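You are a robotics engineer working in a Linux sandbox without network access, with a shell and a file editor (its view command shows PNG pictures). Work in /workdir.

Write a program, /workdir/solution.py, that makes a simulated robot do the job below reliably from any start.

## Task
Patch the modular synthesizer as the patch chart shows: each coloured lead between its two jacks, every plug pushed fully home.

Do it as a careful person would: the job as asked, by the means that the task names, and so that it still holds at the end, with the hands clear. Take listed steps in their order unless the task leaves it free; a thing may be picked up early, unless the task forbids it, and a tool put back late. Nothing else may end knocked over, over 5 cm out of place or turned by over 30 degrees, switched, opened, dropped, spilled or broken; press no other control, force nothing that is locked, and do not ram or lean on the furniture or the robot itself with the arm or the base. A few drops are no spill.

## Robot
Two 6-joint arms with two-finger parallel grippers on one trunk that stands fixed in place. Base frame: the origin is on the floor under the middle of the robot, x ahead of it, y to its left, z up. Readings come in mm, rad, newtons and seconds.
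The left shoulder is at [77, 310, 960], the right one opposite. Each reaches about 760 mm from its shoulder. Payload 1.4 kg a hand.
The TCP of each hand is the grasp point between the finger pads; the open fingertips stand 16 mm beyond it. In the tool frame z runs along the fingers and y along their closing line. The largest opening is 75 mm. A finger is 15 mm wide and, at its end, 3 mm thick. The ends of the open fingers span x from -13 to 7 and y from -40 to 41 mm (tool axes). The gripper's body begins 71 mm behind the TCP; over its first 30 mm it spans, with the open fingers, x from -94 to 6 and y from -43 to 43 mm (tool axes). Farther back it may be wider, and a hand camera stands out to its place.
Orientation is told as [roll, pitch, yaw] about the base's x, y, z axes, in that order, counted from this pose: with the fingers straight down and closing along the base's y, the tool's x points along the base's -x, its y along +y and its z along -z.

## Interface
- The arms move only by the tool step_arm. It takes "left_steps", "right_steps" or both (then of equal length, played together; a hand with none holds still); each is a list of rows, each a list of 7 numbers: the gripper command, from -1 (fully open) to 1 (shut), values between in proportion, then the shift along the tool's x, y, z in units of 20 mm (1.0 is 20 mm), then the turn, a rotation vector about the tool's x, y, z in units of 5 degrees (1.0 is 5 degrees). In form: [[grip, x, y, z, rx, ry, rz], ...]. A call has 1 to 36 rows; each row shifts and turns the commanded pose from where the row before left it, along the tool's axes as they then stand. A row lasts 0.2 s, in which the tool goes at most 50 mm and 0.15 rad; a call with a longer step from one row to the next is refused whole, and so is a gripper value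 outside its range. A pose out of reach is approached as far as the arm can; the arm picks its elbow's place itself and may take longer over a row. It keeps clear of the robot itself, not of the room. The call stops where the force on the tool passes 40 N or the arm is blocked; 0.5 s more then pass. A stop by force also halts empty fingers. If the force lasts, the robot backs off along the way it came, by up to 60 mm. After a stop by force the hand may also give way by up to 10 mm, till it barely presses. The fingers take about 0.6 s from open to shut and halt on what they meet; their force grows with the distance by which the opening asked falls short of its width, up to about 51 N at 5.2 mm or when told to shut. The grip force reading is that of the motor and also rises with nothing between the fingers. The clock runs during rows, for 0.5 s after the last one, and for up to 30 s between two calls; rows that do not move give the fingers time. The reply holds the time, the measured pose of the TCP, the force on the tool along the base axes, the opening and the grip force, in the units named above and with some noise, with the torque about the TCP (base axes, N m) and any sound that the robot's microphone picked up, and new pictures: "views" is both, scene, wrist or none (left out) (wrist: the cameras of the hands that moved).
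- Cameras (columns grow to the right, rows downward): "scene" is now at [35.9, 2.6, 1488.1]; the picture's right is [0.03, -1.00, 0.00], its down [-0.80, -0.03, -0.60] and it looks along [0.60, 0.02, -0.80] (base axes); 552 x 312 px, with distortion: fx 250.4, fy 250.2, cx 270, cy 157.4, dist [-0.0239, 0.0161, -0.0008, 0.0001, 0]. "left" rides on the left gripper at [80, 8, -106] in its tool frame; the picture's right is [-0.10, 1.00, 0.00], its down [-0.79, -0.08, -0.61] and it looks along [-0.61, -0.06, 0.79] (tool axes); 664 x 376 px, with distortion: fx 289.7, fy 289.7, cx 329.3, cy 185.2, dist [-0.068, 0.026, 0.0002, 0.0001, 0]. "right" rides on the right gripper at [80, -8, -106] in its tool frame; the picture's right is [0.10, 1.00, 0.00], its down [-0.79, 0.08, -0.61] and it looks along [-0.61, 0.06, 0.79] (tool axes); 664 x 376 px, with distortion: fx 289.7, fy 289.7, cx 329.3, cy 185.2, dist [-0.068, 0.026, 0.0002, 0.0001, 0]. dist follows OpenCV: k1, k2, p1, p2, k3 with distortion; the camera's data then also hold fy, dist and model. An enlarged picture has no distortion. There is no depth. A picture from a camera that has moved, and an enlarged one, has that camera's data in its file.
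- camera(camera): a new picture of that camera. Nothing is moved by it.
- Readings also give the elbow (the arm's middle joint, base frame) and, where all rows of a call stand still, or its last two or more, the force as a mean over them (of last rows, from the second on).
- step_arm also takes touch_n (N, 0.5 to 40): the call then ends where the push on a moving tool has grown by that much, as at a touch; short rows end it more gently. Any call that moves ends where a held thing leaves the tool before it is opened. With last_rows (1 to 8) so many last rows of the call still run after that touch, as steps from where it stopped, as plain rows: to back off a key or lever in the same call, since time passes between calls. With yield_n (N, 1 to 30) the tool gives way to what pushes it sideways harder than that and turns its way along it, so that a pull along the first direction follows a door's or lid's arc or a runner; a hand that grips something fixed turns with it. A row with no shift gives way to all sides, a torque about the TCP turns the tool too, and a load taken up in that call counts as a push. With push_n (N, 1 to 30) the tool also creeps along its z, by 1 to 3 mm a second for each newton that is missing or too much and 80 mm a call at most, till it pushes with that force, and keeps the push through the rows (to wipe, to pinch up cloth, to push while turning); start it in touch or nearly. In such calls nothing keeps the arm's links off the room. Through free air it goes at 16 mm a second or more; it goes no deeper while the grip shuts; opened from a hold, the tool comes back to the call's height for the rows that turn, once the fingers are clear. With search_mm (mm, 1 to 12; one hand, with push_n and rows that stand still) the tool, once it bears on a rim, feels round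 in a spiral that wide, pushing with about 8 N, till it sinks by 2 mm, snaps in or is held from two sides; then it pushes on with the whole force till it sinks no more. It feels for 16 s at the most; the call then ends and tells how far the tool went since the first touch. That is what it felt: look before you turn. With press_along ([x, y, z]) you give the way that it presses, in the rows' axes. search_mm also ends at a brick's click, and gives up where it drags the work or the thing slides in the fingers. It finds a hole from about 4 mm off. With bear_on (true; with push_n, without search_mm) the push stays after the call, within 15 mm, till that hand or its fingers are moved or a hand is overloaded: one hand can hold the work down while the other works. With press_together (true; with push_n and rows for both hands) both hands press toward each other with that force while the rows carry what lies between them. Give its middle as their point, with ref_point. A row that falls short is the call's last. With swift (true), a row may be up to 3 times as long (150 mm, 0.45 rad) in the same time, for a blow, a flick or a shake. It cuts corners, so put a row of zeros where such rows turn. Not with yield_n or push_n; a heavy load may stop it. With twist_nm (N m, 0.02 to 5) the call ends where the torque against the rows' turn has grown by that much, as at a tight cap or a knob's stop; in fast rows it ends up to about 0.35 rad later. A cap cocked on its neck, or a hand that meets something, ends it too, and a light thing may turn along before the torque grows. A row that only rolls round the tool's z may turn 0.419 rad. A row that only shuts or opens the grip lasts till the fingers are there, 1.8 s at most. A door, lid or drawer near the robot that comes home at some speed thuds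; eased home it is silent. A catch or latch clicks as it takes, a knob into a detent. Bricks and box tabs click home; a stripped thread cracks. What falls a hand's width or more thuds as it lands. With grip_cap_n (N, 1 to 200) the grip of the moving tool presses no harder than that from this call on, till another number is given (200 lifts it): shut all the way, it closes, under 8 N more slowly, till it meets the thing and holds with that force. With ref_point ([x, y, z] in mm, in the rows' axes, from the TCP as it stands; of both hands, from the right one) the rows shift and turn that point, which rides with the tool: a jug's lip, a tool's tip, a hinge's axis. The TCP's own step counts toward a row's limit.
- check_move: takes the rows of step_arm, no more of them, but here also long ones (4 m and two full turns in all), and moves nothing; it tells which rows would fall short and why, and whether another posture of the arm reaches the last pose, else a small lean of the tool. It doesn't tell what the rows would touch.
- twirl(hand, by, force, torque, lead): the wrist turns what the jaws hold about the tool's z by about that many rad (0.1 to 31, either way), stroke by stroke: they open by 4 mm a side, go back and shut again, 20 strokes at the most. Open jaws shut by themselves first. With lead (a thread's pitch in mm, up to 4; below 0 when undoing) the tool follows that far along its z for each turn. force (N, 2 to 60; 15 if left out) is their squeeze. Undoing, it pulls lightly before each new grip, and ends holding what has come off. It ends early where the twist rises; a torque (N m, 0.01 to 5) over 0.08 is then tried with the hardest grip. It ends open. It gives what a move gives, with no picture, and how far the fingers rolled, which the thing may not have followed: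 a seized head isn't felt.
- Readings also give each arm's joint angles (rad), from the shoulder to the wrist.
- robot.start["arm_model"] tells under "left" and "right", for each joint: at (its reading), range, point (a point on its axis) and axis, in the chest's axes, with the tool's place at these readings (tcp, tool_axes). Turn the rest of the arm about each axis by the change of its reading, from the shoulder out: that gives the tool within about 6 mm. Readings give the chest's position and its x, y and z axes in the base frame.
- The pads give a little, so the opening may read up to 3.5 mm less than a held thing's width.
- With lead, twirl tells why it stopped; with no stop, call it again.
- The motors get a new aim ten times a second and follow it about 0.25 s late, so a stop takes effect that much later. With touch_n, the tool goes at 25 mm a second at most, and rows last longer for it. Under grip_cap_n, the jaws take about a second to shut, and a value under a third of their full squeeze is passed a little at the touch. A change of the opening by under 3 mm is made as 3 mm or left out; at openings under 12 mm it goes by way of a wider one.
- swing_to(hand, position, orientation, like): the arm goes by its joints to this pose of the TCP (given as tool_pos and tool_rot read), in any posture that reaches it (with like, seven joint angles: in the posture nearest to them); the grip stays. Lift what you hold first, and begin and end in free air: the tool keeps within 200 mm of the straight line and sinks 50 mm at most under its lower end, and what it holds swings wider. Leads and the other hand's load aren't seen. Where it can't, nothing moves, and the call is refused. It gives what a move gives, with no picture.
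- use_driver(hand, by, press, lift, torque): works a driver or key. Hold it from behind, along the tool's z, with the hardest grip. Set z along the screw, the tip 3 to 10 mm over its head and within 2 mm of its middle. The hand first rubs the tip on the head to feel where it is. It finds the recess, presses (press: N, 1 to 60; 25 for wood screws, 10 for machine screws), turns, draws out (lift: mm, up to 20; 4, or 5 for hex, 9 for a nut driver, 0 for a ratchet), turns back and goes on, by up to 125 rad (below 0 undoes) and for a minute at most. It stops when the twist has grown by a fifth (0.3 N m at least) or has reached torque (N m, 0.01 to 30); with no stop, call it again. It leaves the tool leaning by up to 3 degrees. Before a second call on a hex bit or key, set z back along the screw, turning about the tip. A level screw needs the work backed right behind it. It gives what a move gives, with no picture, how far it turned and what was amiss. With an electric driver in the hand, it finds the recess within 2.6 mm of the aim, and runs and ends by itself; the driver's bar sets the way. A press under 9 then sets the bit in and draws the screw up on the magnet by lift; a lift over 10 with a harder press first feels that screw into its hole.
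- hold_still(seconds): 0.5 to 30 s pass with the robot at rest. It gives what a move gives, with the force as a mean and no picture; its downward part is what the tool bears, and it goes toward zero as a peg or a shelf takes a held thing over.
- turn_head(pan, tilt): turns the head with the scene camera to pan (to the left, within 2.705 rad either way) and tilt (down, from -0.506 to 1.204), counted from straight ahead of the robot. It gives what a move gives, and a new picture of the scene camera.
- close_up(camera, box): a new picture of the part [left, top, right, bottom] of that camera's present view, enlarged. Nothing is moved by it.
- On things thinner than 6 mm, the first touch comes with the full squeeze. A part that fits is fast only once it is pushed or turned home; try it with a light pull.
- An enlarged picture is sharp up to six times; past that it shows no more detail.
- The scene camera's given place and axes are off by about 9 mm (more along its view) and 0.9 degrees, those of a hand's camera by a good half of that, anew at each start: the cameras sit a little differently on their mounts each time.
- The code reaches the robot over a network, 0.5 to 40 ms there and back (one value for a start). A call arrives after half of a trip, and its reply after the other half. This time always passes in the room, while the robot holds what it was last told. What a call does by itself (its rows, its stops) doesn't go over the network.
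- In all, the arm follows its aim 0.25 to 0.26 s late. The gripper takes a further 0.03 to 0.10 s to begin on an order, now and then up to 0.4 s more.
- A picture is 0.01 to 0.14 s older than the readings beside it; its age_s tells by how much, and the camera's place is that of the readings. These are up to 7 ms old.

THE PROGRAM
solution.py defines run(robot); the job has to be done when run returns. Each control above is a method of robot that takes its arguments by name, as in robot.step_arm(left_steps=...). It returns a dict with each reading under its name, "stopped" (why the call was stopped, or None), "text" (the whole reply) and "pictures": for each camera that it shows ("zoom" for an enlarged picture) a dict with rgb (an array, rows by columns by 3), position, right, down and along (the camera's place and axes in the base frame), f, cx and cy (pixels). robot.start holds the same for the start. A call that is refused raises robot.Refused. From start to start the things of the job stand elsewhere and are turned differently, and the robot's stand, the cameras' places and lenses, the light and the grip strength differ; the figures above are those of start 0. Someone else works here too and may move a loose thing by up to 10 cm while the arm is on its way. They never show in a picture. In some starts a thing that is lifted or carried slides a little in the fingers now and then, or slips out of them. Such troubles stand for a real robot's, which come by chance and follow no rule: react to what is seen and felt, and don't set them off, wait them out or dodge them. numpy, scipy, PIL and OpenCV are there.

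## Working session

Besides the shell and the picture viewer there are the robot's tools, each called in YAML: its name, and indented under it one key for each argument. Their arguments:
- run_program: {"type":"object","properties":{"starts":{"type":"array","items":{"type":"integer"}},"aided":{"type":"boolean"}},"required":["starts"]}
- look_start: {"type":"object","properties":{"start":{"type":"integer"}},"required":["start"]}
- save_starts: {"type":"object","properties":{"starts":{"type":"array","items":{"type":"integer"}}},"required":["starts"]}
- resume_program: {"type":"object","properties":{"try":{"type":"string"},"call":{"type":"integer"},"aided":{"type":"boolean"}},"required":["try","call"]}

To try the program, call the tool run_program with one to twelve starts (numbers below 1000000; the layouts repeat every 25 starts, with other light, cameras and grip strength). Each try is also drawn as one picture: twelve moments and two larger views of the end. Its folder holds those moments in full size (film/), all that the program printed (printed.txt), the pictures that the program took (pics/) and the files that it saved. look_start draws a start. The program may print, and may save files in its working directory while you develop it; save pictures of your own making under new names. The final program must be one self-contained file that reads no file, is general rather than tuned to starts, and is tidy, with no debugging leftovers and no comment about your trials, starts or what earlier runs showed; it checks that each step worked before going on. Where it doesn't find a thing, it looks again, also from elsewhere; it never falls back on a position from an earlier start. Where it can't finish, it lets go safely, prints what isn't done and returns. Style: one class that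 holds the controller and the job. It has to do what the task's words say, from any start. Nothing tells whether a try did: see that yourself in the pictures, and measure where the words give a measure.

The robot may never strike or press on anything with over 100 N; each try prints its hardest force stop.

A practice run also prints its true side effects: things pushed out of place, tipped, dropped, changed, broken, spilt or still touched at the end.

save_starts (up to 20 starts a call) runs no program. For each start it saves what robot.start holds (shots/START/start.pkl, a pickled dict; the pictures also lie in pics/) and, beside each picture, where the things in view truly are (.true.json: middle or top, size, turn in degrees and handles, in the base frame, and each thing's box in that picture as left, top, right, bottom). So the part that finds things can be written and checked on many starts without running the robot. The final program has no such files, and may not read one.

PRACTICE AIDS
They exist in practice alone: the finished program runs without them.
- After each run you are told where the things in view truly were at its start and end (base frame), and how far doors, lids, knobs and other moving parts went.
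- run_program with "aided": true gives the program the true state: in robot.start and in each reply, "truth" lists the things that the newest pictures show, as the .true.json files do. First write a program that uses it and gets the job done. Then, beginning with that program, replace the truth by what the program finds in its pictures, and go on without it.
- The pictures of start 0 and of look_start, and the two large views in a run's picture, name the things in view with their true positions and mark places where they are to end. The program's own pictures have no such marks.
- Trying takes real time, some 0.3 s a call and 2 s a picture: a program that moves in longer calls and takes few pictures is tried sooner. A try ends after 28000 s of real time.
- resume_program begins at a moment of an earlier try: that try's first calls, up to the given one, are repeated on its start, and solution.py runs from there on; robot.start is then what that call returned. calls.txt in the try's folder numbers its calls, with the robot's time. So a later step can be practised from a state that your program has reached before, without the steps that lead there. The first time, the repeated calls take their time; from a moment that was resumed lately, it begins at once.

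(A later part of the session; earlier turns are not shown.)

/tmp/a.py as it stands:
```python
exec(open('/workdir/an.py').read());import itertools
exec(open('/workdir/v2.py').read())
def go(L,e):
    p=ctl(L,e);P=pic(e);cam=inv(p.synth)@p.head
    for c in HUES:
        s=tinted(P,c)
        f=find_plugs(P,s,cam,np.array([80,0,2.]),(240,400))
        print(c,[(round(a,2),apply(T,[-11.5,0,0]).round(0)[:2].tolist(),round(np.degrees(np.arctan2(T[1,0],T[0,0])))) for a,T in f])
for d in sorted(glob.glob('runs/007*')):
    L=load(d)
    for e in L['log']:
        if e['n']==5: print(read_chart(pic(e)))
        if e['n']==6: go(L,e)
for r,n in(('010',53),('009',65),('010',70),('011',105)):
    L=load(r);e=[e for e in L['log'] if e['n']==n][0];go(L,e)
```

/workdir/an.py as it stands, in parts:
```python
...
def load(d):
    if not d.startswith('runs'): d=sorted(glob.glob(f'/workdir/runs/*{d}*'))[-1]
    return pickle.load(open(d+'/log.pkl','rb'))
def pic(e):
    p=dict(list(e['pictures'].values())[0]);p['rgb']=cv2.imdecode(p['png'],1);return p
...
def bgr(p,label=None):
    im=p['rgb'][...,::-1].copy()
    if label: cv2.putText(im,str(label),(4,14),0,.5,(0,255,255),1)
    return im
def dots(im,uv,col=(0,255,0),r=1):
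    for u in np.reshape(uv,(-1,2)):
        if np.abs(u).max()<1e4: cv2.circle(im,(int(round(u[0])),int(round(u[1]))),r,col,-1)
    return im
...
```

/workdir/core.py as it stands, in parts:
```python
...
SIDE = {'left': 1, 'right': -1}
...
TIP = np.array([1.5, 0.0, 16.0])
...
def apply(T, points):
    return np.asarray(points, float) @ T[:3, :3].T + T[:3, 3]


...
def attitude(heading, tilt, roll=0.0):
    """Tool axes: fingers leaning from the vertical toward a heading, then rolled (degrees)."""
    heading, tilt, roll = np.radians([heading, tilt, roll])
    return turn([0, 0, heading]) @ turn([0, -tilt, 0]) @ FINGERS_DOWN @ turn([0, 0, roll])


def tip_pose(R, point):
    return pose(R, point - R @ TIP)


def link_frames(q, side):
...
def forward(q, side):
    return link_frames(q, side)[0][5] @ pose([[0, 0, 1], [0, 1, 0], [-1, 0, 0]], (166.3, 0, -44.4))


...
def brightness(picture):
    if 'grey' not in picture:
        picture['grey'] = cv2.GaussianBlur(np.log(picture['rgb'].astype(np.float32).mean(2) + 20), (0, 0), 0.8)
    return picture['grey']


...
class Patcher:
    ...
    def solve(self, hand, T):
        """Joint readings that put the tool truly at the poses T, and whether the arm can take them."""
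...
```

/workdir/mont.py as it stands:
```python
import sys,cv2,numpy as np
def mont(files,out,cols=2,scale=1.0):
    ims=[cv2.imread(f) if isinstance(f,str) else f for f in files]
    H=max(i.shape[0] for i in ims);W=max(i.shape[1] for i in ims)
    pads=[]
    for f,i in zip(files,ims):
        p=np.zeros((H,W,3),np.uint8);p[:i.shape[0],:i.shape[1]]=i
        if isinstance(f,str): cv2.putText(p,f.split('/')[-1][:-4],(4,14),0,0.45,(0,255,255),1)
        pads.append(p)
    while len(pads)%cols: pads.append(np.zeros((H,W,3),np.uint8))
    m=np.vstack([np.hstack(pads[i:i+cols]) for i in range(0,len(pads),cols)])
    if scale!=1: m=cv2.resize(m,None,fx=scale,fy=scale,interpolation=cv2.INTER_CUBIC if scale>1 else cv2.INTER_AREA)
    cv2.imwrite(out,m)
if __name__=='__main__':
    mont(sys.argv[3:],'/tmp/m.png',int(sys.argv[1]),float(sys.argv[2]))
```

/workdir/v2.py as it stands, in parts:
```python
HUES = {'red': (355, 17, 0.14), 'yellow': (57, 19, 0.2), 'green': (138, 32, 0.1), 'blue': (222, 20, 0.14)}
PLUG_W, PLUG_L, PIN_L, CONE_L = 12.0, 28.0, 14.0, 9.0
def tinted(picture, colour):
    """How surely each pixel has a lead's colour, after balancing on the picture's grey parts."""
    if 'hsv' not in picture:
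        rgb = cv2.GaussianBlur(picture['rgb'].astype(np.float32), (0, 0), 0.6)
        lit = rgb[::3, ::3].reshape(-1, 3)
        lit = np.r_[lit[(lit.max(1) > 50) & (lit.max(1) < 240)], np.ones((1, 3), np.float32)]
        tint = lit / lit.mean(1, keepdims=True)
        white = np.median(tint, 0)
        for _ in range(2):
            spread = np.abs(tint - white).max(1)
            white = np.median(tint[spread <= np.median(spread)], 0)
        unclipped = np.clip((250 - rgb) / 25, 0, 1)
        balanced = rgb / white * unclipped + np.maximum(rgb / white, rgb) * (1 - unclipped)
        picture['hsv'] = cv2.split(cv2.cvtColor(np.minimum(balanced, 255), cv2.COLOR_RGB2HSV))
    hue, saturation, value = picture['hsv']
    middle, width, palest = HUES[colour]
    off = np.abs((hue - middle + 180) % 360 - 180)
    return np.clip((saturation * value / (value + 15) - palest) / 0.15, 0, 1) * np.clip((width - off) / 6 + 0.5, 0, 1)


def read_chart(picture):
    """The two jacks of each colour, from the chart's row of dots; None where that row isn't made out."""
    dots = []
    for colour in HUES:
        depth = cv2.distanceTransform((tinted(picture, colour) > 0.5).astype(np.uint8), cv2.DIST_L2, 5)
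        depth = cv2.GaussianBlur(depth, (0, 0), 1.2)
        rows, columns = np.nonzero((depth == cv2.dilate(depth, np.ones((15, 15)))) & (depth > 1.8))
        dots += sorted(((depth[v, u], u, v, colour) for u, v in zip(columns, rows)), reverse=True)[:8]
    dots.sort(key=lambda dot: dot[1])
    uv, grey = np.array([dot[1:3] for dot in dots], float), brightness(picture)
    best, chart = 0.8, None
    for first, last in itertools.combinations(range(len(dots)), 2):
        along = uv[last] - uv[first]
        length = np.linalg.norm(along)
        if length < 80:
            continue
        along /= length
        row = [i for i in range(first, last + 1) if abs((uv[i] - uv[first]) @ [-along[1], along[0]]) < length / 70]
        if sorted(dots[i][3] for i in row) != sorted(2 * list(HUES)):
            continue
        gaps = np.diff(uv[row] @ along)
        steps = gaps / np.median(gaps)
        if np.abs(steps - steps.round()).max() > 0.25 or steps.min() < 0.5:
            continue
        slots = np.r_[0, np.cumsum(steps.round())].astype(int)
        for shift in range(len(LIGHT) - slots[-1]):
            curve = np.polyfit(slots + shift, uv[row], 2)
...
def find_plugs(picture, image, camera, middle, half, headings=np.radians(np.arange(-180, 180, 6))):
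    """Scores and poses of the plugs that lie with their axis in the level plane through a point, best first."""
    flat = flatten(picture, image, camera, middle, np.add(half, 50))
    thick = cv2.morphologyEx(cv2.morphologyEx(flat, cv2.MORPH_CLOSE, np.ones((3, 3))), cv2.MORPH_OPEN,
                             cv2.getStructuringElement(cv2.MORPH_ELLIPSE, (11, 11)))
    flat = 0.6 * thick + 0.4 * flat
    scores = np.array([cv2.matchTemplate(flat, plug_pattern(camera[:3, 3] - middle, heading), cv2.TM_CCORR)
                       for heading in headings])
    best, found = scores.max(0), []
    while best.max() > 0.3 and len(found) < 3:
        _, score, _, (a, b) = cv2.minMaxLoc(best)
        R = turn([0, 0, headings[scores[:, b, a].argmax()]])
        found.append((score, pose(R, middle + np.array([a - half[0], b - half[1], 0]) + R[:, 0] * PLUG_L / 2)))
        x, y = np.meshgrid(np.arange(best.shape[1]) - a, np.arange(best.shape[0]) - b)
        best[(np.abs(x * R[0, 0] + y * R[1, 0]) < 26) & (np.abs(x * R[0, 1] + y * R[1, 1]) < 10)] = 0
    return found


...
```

```bash
cd /workdir && python3 - <<'E'
s=open('v2.py').read()
a=s.index("        unclipped =");b=s.index("    hue, saturation, value = picture['hsv']")
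s=s[:a]+'''        unclipped = np.clip((255 - rgb.max(2, keepdims=True)) / 25, 0, 1)
        picture['hsv'] = cv2.split(cv2.cvtColor(rgb / (1 + (white - 1) * unclipped), cv2.COLOR_RGB2HSV))
'''+s[b:]
s=s.replace("'green': (138, 32, 0.1)","'green': (138, 32, 0.07)").replace("'yellow': (57, 19, 0.2)","'yellow': (56, 18, 0.22)")
s=s.replace("(np.abs(x * R[0, 0] + y * R[1, 0]) < 26) & (np.abs(x * R[0, 1] + y * R[1, 1]) < 10)","(np.abs(x * R[0, 0] + y * R[1, 0] + 8) < 36) & (np.abs(x * R[0, 1] + y * R[1, 1]) < 11)")
open('v2.py','w').write(s)
E
python3 /tmp/a.py ;python3 /tmp/b.py
```

```text
{'red': [0, 5], 'yellow': [1, 2], 'green': [4, 7], 'blue': [6, 8]}
red [(0.81, [264.0, 23.0], 0), (0.81, [264.0, 68.0], 0)]
yellow [(0.79, [262.0, 114.0], 6), (0.79, [262.0, 158.0], 6)]
green [(0.81, [264.0, -113.0], 0), (0.8, [264.0, -157.0], 0)]
blue [(0.84, [264.0, -23.0], 0), (0.83, [264.0, -67.0], 0)]
None
red [(0.84, [264.0, 23.0], 0), (0.82, [264.0, 67.0], 0)]
yellow [(0.78, [262.0, 157.0], 0), (0.7, [262.0, 113.0], 0)]
green [(0.81, [264.0, -113.0], 0), (0.61, [262.0, -157.0], 0)]
blue [(0.84, [266.0, -67.0], 0), (0.84, [264.0, -23.0], 0)]
{'red': [0, 5], 'yellow': [1, 2], 'green': [4, 7], 'blue': [6, 8]}
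red [(0.85, [264.0, 23.0], 0), (0.83, [264.0, 67.0], 0)]
yellow [(0.82, [262.0, 113.0], 0), (0.8, [262.0, 157.0], 0)]
green [(0.82, [266.0, -113.0], 0), (0.8, [264.0, -157.0], 0)]
blue [(0.85, [264.0, -23.0], 0), (0.84, [264.0, -67.0], 0)]
{'red': [0, 5], 'yellow': [1, 2], 'green': [4, 7], 'blue': [6, 8]}
red [(0.86, [264.0, 67.0], 0), (0.85, [264.0, 23.0], 0)]
yellow [(0.82, [262.0, 113.0], 0), (0.82, [262.0, 157.0], 0)]
green [(0.84, [264.0, -114.0], 0), (0.83, [264.0, -158.0], 0)]
blue [(0.86, [264.0, -68.0], 0), (0.85, [264.0, -24.0], 0)]
{'red': [0, 5], 'yellow': [1, 2], 'green': [4, 7], 'blue': [6, 8]}
red [(0.84, [264.0, 23.0], 0), (0.82, [264.0, 67.0], 0)]
yellow [(0.79, [264.0, 113.0], 0), (0.78, [264.0, 158.0], 6)]
green [(0.79, [264.0, -114.0], 0), (0.79, [264.0, -158.0], -6)]
blue [(0.81, [264.0, -23.0], 0), (0.81, [266.0, -67.0], 0)]
{'red': [0, 5], 'yellow': [1, 2], 'green': [4, 7], 'blue': [6, 8]}
red [(0.85, [262.0, 23.0], 0), (0.84, [264.0, 67.0], 0)]
yellow [(0.84, [262.0, 113.0], 0), (0.84, [262.0, 157.0], 0)]
green [(0.84, [264.0, -113.0], 0), (0.84, [264.0, -157.0], 0)]
blue [(0.85, [264.0, -67.0], 0), (0.85, [264.0, -23.0], 0)]
red [(0.83, [266.0, 67.0], 0), (0.83, [266.0, 23.0], 0)]
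yellow [(0.81, [266.0, 113.0], 0), (0.8, [264.0, 158.0], 6)]
green [(0.83, [30.0, -349.0], -30), (0.71, [35.0, -288.0], 12), (0.31, [-38.0, -309.0], 6)]
blue [(0.82, [266.0, -23.0], 0), (0.8, [266.0, -68.0], 0)]
red [(0.83, [266.0, 67.0], 0), (0.83, [264.0, 23.0], 0)]
yellow [(0.81, [264.0, 113.0], 0), (0.8, [264.0, 158.0], 6)]
green [(0.84, [27.0, -279.0], -24), (0.72, [38.0, -254.0], 12), (0.42, [-20.0, -264.0], -180)]
blue [(0.82, [266.0, -23.0], 0), (0.8, [266.0, -68.0], 0)]
red [(0.84, [266.0, 67.0], 0), (0.82, [266.0, 23.0], 0)]
yellow [(0.8, [266.0, 113.0], 0), (0.8, [264.0, 158.0], 6)]
green [(0.76, [-94.0, -232.0], -66)]
blue [(0.82, [266.0, -23.0], 0), (0.8, [266.0, -68.0], 0)]
red [(0.84, [264.0, 67.0], 0), (0.83, [264.0, 23.0], 0)]
yellow [(0.83, [264.0, 113.0], 0), (0.8, [264.0, 157.0], 0)]
green [(0.83, [-26.0, -86.0], 30), (0.77, [-102.0, -234.0], -84)]
blue [(0.82, [266.0, -23.0], 0), (0.81, [264.0, -68.0], 0)]
[(0.8, [40.0, -288.0, -7.0], 16)]
010 56 agree 0.71 centre [  44.56 -286.85   -8.94] rot [ 0.59  0.98 15.91] pin tip in hand [ 36.96   6.24 -37.97] [0.93 1.32 1.91] 0.17
[(0.61, [43.0, -287.0, -7.0], 16)]
010 58 agree 0.59 centre [  43.01 -287.77   -7.73] rot [ 0.34  1.87 14.  ] pin tip in hand [ 35.24   4.86 -37.16] [0.78 2.23 0.  ] 0.17
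[(0.81, [40.0, -288.0, -7.0], 16), (0.4, [67.0, -280.0, -7.0], 20)]
010 62 agree 0.71 centre [  42.97 -288.07   -7.38] rot [ 0.19  2.45 13.96] pin tip in hand [36.72  3.66 -3.82] [ 0.64  2.61 -0.06] 0.22
010 64 agree 0.62 centre [  43.82 -290.4    -7.32] rot [-0.47  1.06 13.45] pin tip in hand [36.61  0.42 -3.18] [-0.13  1.48 -0.55] 0.12
010 66 agree 0.63 centre [  41.81 -290.01   33.69] rot [-0.43  2.09 13.6 ] pin tip in hand [36.27  0.46 -3.16] [-0.14  1.98 -0.47] 0.1
010 69 agree 0.57 centre [-51.79 -84.06  25.89] rot [-0.26  1.17 -0.86] pin tip in hand [37.94  0.15 -3.56] [-0.51  1.43 -1.1 ] 0.16
010 76 agree 0.59 centre [-30.13 -82.28  25.14] rot [ 0.07  2.02 -0.48] pin tip in hand [35.1   0.41 -2.93] [ 0.19  2.44 -0.56] 0.11
011 98 agree 0.57 centre [-23.72 -84.72  14.79] rot [-1.73  7.72  0.14] pin tip in hand [34.73  0.19 -2.72] [-0.42  2.41 -0.91] 0.11
011 102 agree 0.02 centre [-28.13 -85.06  56.72] rot [-1.42  5.41  1.22] pin tip in hand [32.52  0.02 -1.41] [-0.07 -0.21  0.04] 0.14
015 111 agree 0.64 centre [ -3.88 -84.64  30.62] rot [-0.12  2.22  0.14] pin tip in hand [35.19  0.74 -3.41] [-0.11  2.91 -0.12] 0.09
```

```bash
cd /workdir && cat > /tmp/c.py <<'E'
exec(open('/workdir/an.py').read());import itertools
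exec(open('/workdir/v2.py').read())
ims=[]
L=load('007_start10');e=[e for e in L['log'] if e['n']==5][0];P=pic(e)
ims.append(bgr(P))
for c in HUES: ims.append(cv2.cvtColor(np.uint8(tinted(P,c)*255),cv2.COLOR_GRAY2BGR))
mont(ims,'/tmp/m.png',3,1)
E
python3 /tmp/c.py
```

```text
(no output)
```

View /tmp/m.png

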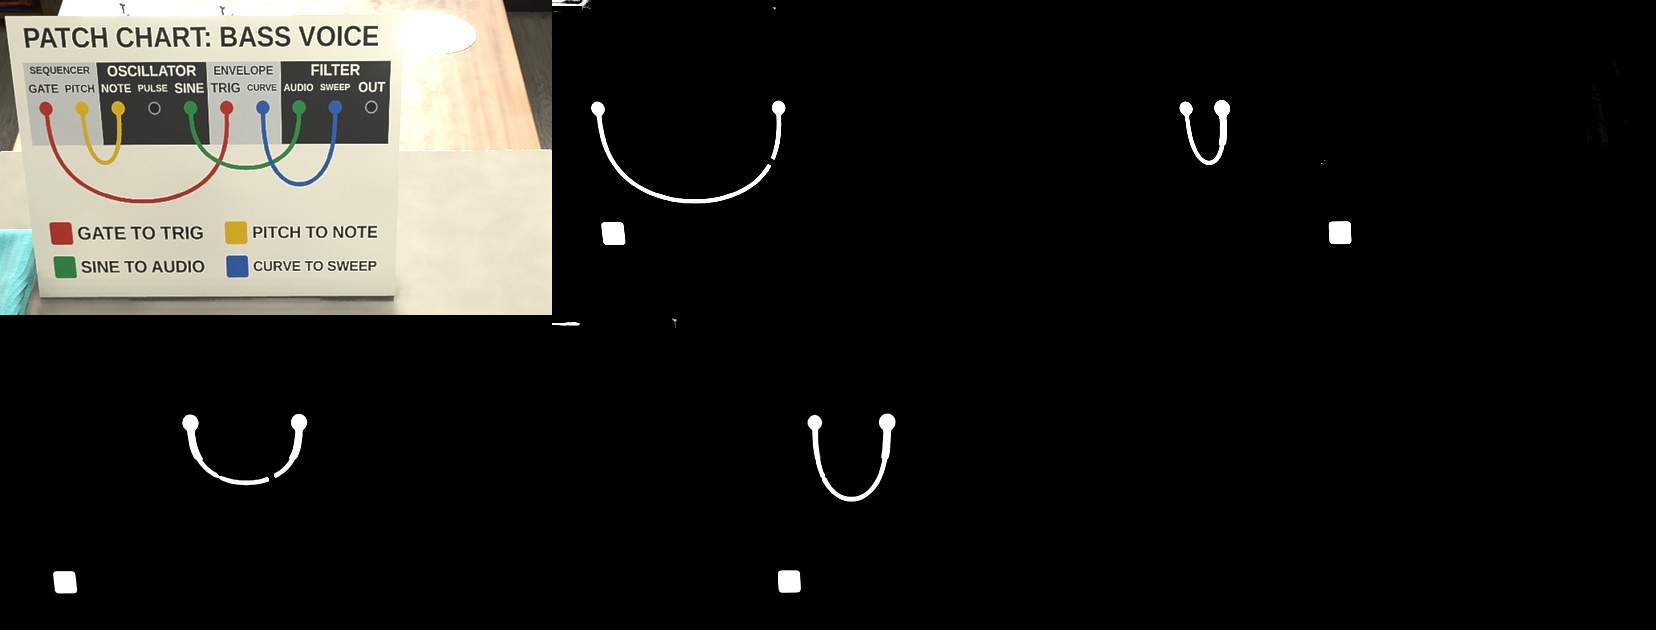

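```bash
cd /workdir && python3 - <<'E'
s=open('v2.py').read()
a=s.index("        rows, columns = np.nonzero((depth ==");b=s.index("    dots.sort(")
s=s[:a]+'''        for _ in range(6):
            _, radius, _, middle = cv2.minMaxLoc(depth)
            if radius > 1.8:
                dots.append((*middle, colour))
                cv2.circle(depth, middle, int(2 * radius) + 2, 0, -1)
    dots.sort()
    uv, grey = np.array([dot[:2] for dot in dots], float), brightness(picture)
'''+s[s.index("    best, chart = 0.8"):]
s=s.replace("dots[i][3]","dots[i][2]")
open('v2.py','w').write(s)
E
python3 /tmp/a.py | grep -E "^\{|None"
cat > /tmp/h.py <<'E'
exec(open('/workdir/an.py').read())
from scipy.spatial import cKDTree
d=pickle.load(open('shots/0/start.pkl','rb'))
class Rb: start=d
p=Patcher(Rb)
def dense(w):
    P=[]
    for s in range(0,72,6):
        f=np.interp(s,[0,20,30,45,60,70],[-4,-18,-25,-37,-52,-72])
        for x in np.linspace(f,7,5):
            for y in (1,-1): P+=[(x,y*(w/2+3+.33*s),16-s)]
    P+=[(x,y,z) for x in np.linspace(-94,6,8) for y in np.linspace(-43,43,7) for z in (-62,-80,-101)]
    P+=[(-44+35*np.cos(a),35*np.sin(a),z) for a in np.arange(12)*np.pi/6 for z in range(-210,-100,15)]
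    P+=[(x,0,-120) for x in (10,35,60)]
    P+=[(88+x,y,-117+z) for x,z in ((19,0),(-19,0),(0,19),(0,-19)) for y in (-22,22)]
    return np.array(P,float)
sph=np.array([v for v in np.random.default_rng(0).normal(size=(40,3))]);sph/=np.linalg.norm(sph,axis=1)[:,None]
def body(h,q,w):
    fr,_=link_frames(q,SIDE[h]);o=[p.base[h]@f for f in fr]
    pts=[apply(p.base[h]@forward(q,SIDE[h]),dense(w))]
    for a,b in((2,3),(3,4)):
        for t in np.linspace(0,1,6): pts.append(o[a][:3,3]*(1-t)+o[b][:3,3]*t+42*sph)
    return np.concatenate(pts)
K=np.array([80.,80,80,10,10,10])
def tau(h,q,F):
    fr,ax=link_frames(q,SIDE[h]);at=apply(forward(q,SIDE[h]),TIP)
    return np.array([a@np.cross(at-f[:3,3],F)/1000 for f,a in zip(fr,ax)])
for yj in (-235,-100,0,100):
  Tp=tip_pose(attitude(0,55),np.array([450-19,yj,783.]));qp,ok=p.solve('right',Tp);tp=tau('right',qp,[34,0,0])
  A=cKDTree(body('right',qp,12));Ac=cKDTree(body('right',qp+tp/K,12))
  print('yj',yj,ok,qp,tp,apply(p.base['right']@forward(qp+tp/K,-1),TIP)-[450,yj,753])
  for off in (40,60,90):
    out=[]
    for hd in range(-110,1,10):
      for t in range(10,56,5):
        T=tip_pose(attitude(hd,t),np.array([474,yj+off,823.]));q,ok=p.solve('left',T)
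        if not ok: continue
        th=tau('left',q,[-12,0,-24])
        out.append((A.query(body('left',q,0))[0].min(),Ac.query(body('left',q+th/K,0))[0].min(),np.abs(th[3:]).max(),hd,t,th))
    out=[o for o in out if o[2]<4.6]
    out.sort(key=lambda o:-min(o[:2]))
    for o in out[:3]: print('  off',off,np.round(o[:5],1),o[5])
E
python3 /tmp/h.py
```

```text
{'red': [0, 5], 'yellow': [1, 2], 'green': [4, 7], 'blue': [6, 8]}
{'red': [0, 5], 'yellow': [1, 2], 'green': [4, 7], 'blue': [6, 8]}
{'red': [0, 5], 'yellow': [1, 2], 'green': [4, 7], 'blue': [6, 8]}
{'red': [0, 5], 'yellow': [1, 2], 'green': [4, 7], 'blue': [6, 8]}
{'red': [0, 5], 'yellow': [1, 2], 'green': [4, 7], 'blue': [6, 8]}
{'red': [0, 5], 'yellow': [1, 2], 'green': [4, 7], 'blue': [6, 8]}
yj -235 True [ 0.26  0.36  2.69 -0.85  1.78  0.15] [ -2.21  -5.82 -13.94  -6.1    0.72   0.  ] [ 95.97   2.94 262.4 ]
  off 40 [  5.4  59.2   4.3 -10.   50. ] [ 5.94 15.77 10.43  4.27 -2.85  0.1 ]
  off 40 [  3.8  77.7   4.4 -10.   55. ] [ 5.94 15.71 10.68  4.42 -2.83  0.1 ]
  off 40 [  2.2  57.5   4.5 -20.   45. ] [ 5.94 15.89 10.67  4.52 -2.51  0.19]
  off 60 [  49.2  100.9    4.3 -100.    55. ] [ 5.7  15.69 10.6   4.34  0.4   0.54]
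  off 60 [ 32.9  74.3   4.5 -90.   45. ] [ 5.7  15.76 10.63  4.53 -0.32  0.55]
  off 60 [ 23.4  61.7   4.6 -80.   40. ] [ 5.7  15.77 10.62  4.57 -0.78  0.54]
  off 90 [  74.6  130.6    4.3 -100.    55. ] [ 5.34 15.18 10.67  4.25  0.58  0.54]
  off 90 [  65.4  113.5    4.2 -100.    50. ] [ 5.34 15.21 10.42  4.16  0.43  0.54]
  off 90 [ 51.3 106.8   4.5 -90.   45. ] [ 5.34 15.26 10.85  4.51 -0.19  0.55]
yj -100 True [ 0.68  0.47  2.4  -0.57  2.11  0.43] [ -6.8   -4.68 -10.9   -5.07   2.03   0.  ] [ 93.62  -5.24 207.86]
  off 40 [  36.3   47.8    3.9 -100.    55. ] [ 4.32 13.83 10.49  3.89  1.19  0.54]
  off 40 [  30.6   42.3    3.9 -100.    50. ] [ 4.32 13.87 10.43  3.88  0.95  0.54]
  off 40 [  41.2   30.4    3.  -110.    55. ] [ 4.32 13.81  9.47  3.05  1.8   0.52]
  off 60 [  49.2   53.6    3.8 -100.    55. ] [ 4.08 13.53 10.41  3.78  1.35  0.54]
  off 60 [ 44.1  71.4   4.5 -90.   55. ] [ 4.08 13.56 11.12  4.52  0.7   0.55]
  off 60 [  42.7   45.6    3.8 -100.    50. ] [ 4.08 13.58 10.37  3.79  1.09  0.54]
  off 90 [  74.6   71.8    3.6 -100.    55. ] [ 3.72 13.1  10.24  3.59  1.62  0.54]
  off 90 [ 67.8  85.8   4.4 -90.   55. ] [ 3.72 13.13 10.99  4.37  0.96  0.55]
  off 90 [  65.4   61.8    3.6 -100.    50. ] [ 3.72 13.15 10.26  3.63  1.32  0.54]
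yj 0 True [ 0.88  0.63  2.05 -0.28  2.25  0.61] [-10.2   -3.83  -8.44  -4.27   2.76  -0.  ] [ 96.56 -28.2  174.73]
  off 40 [ 29.4  37.3   4.  -90.   55. ] [ 3.12 12.47 10.71  4.04  1.46  0.55]
  off 40 [ 24.7  27.7   4.1 -90.   50. ] [ 3.12 12.53 10.74  4.06  1.23  0.55]
  off 40 [  36.3   23.3    3.2 -100.    55. ] [ 3.12 12.45  9.89  3.19  2.09  0.54]
  off 60 [ 44.1  48.2   3.9 -90.   55. ] [ 2.88 12.23 10.57  3.89  1.68  0.55]
  off 60 [ 38.6  41.1   3.9 -90.   50. ] [ 2.88 12.29 10.63  3.93  1.42  0.55]
  off 60 [  49.2   33.5    3.  -100.    55. ] [ 2.88 12.2   9.72  3.    2.28  0.54]
  off 90 [ 67.8  64.    3.6 -90.   55. ] [ 2.52 11.89 10.33  3.61  2.02  0.55]
  off 90 [ 61.3  78.8   4.4 -80.   55. ] [ 2.52 11.92 11.04  4.42  1.35  0.54]
  off 90 [ 59.4  58.5   3.7 -90.   50. ] [ 2.52 11.96 10.43  3.71  1.71  0.55]
yj 100 True [1.02 0.86 1.57 0.06 2.34 0.75] [-13.6   -3.17  -6.24  -3.61   3.28   0.  ] [110.08 -58.86 153.86]
  off 40 [ 29.4  29.3   3.1 -90.   55. ] [ 1.92 11.39  9.82  3.06  2.58  0.55]
  off 40 [ 24.7  25.3   3.3 -90.   50. ] [ 1.92 11.47 10.01  3.26  2.19  0.55]
  off 40 [ 22.8  48.4   4.  -80.   55. ] [ 1.92 11.42 10.63  3.96  1.97  0.54]
  off 60 [ 44.1  41.4   2.8 -90.   55. ] [ 1.68 11.22  9.58  2.82  2.79  0.55]
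  off 60 [ 38.6  56.4   3.7 -80.   55. ] [ 1.68 11.24 10.43  3.74  2.23  0.54]
  off 60 [ 38.6  35.6   3.  -90.   50. ] [ 1.68 11.31  9.81  3.05  2.38  0.55]
  off 90 [ 67.8  65.5   3.1 -90.   55. ] [ 1.32 11.01  9.19  2.42  3.07  0.55]
  off 90 [ 61.3  73.9   3.4 -80.   55. ] [ 1.32 11.02 10.08  3.37  2.61  0.54]
  off 90 [  74.6   60.3    3.2 -100.    55. ] [ 1.32 11.02  8.23  1.49  3.22  0.54]
```

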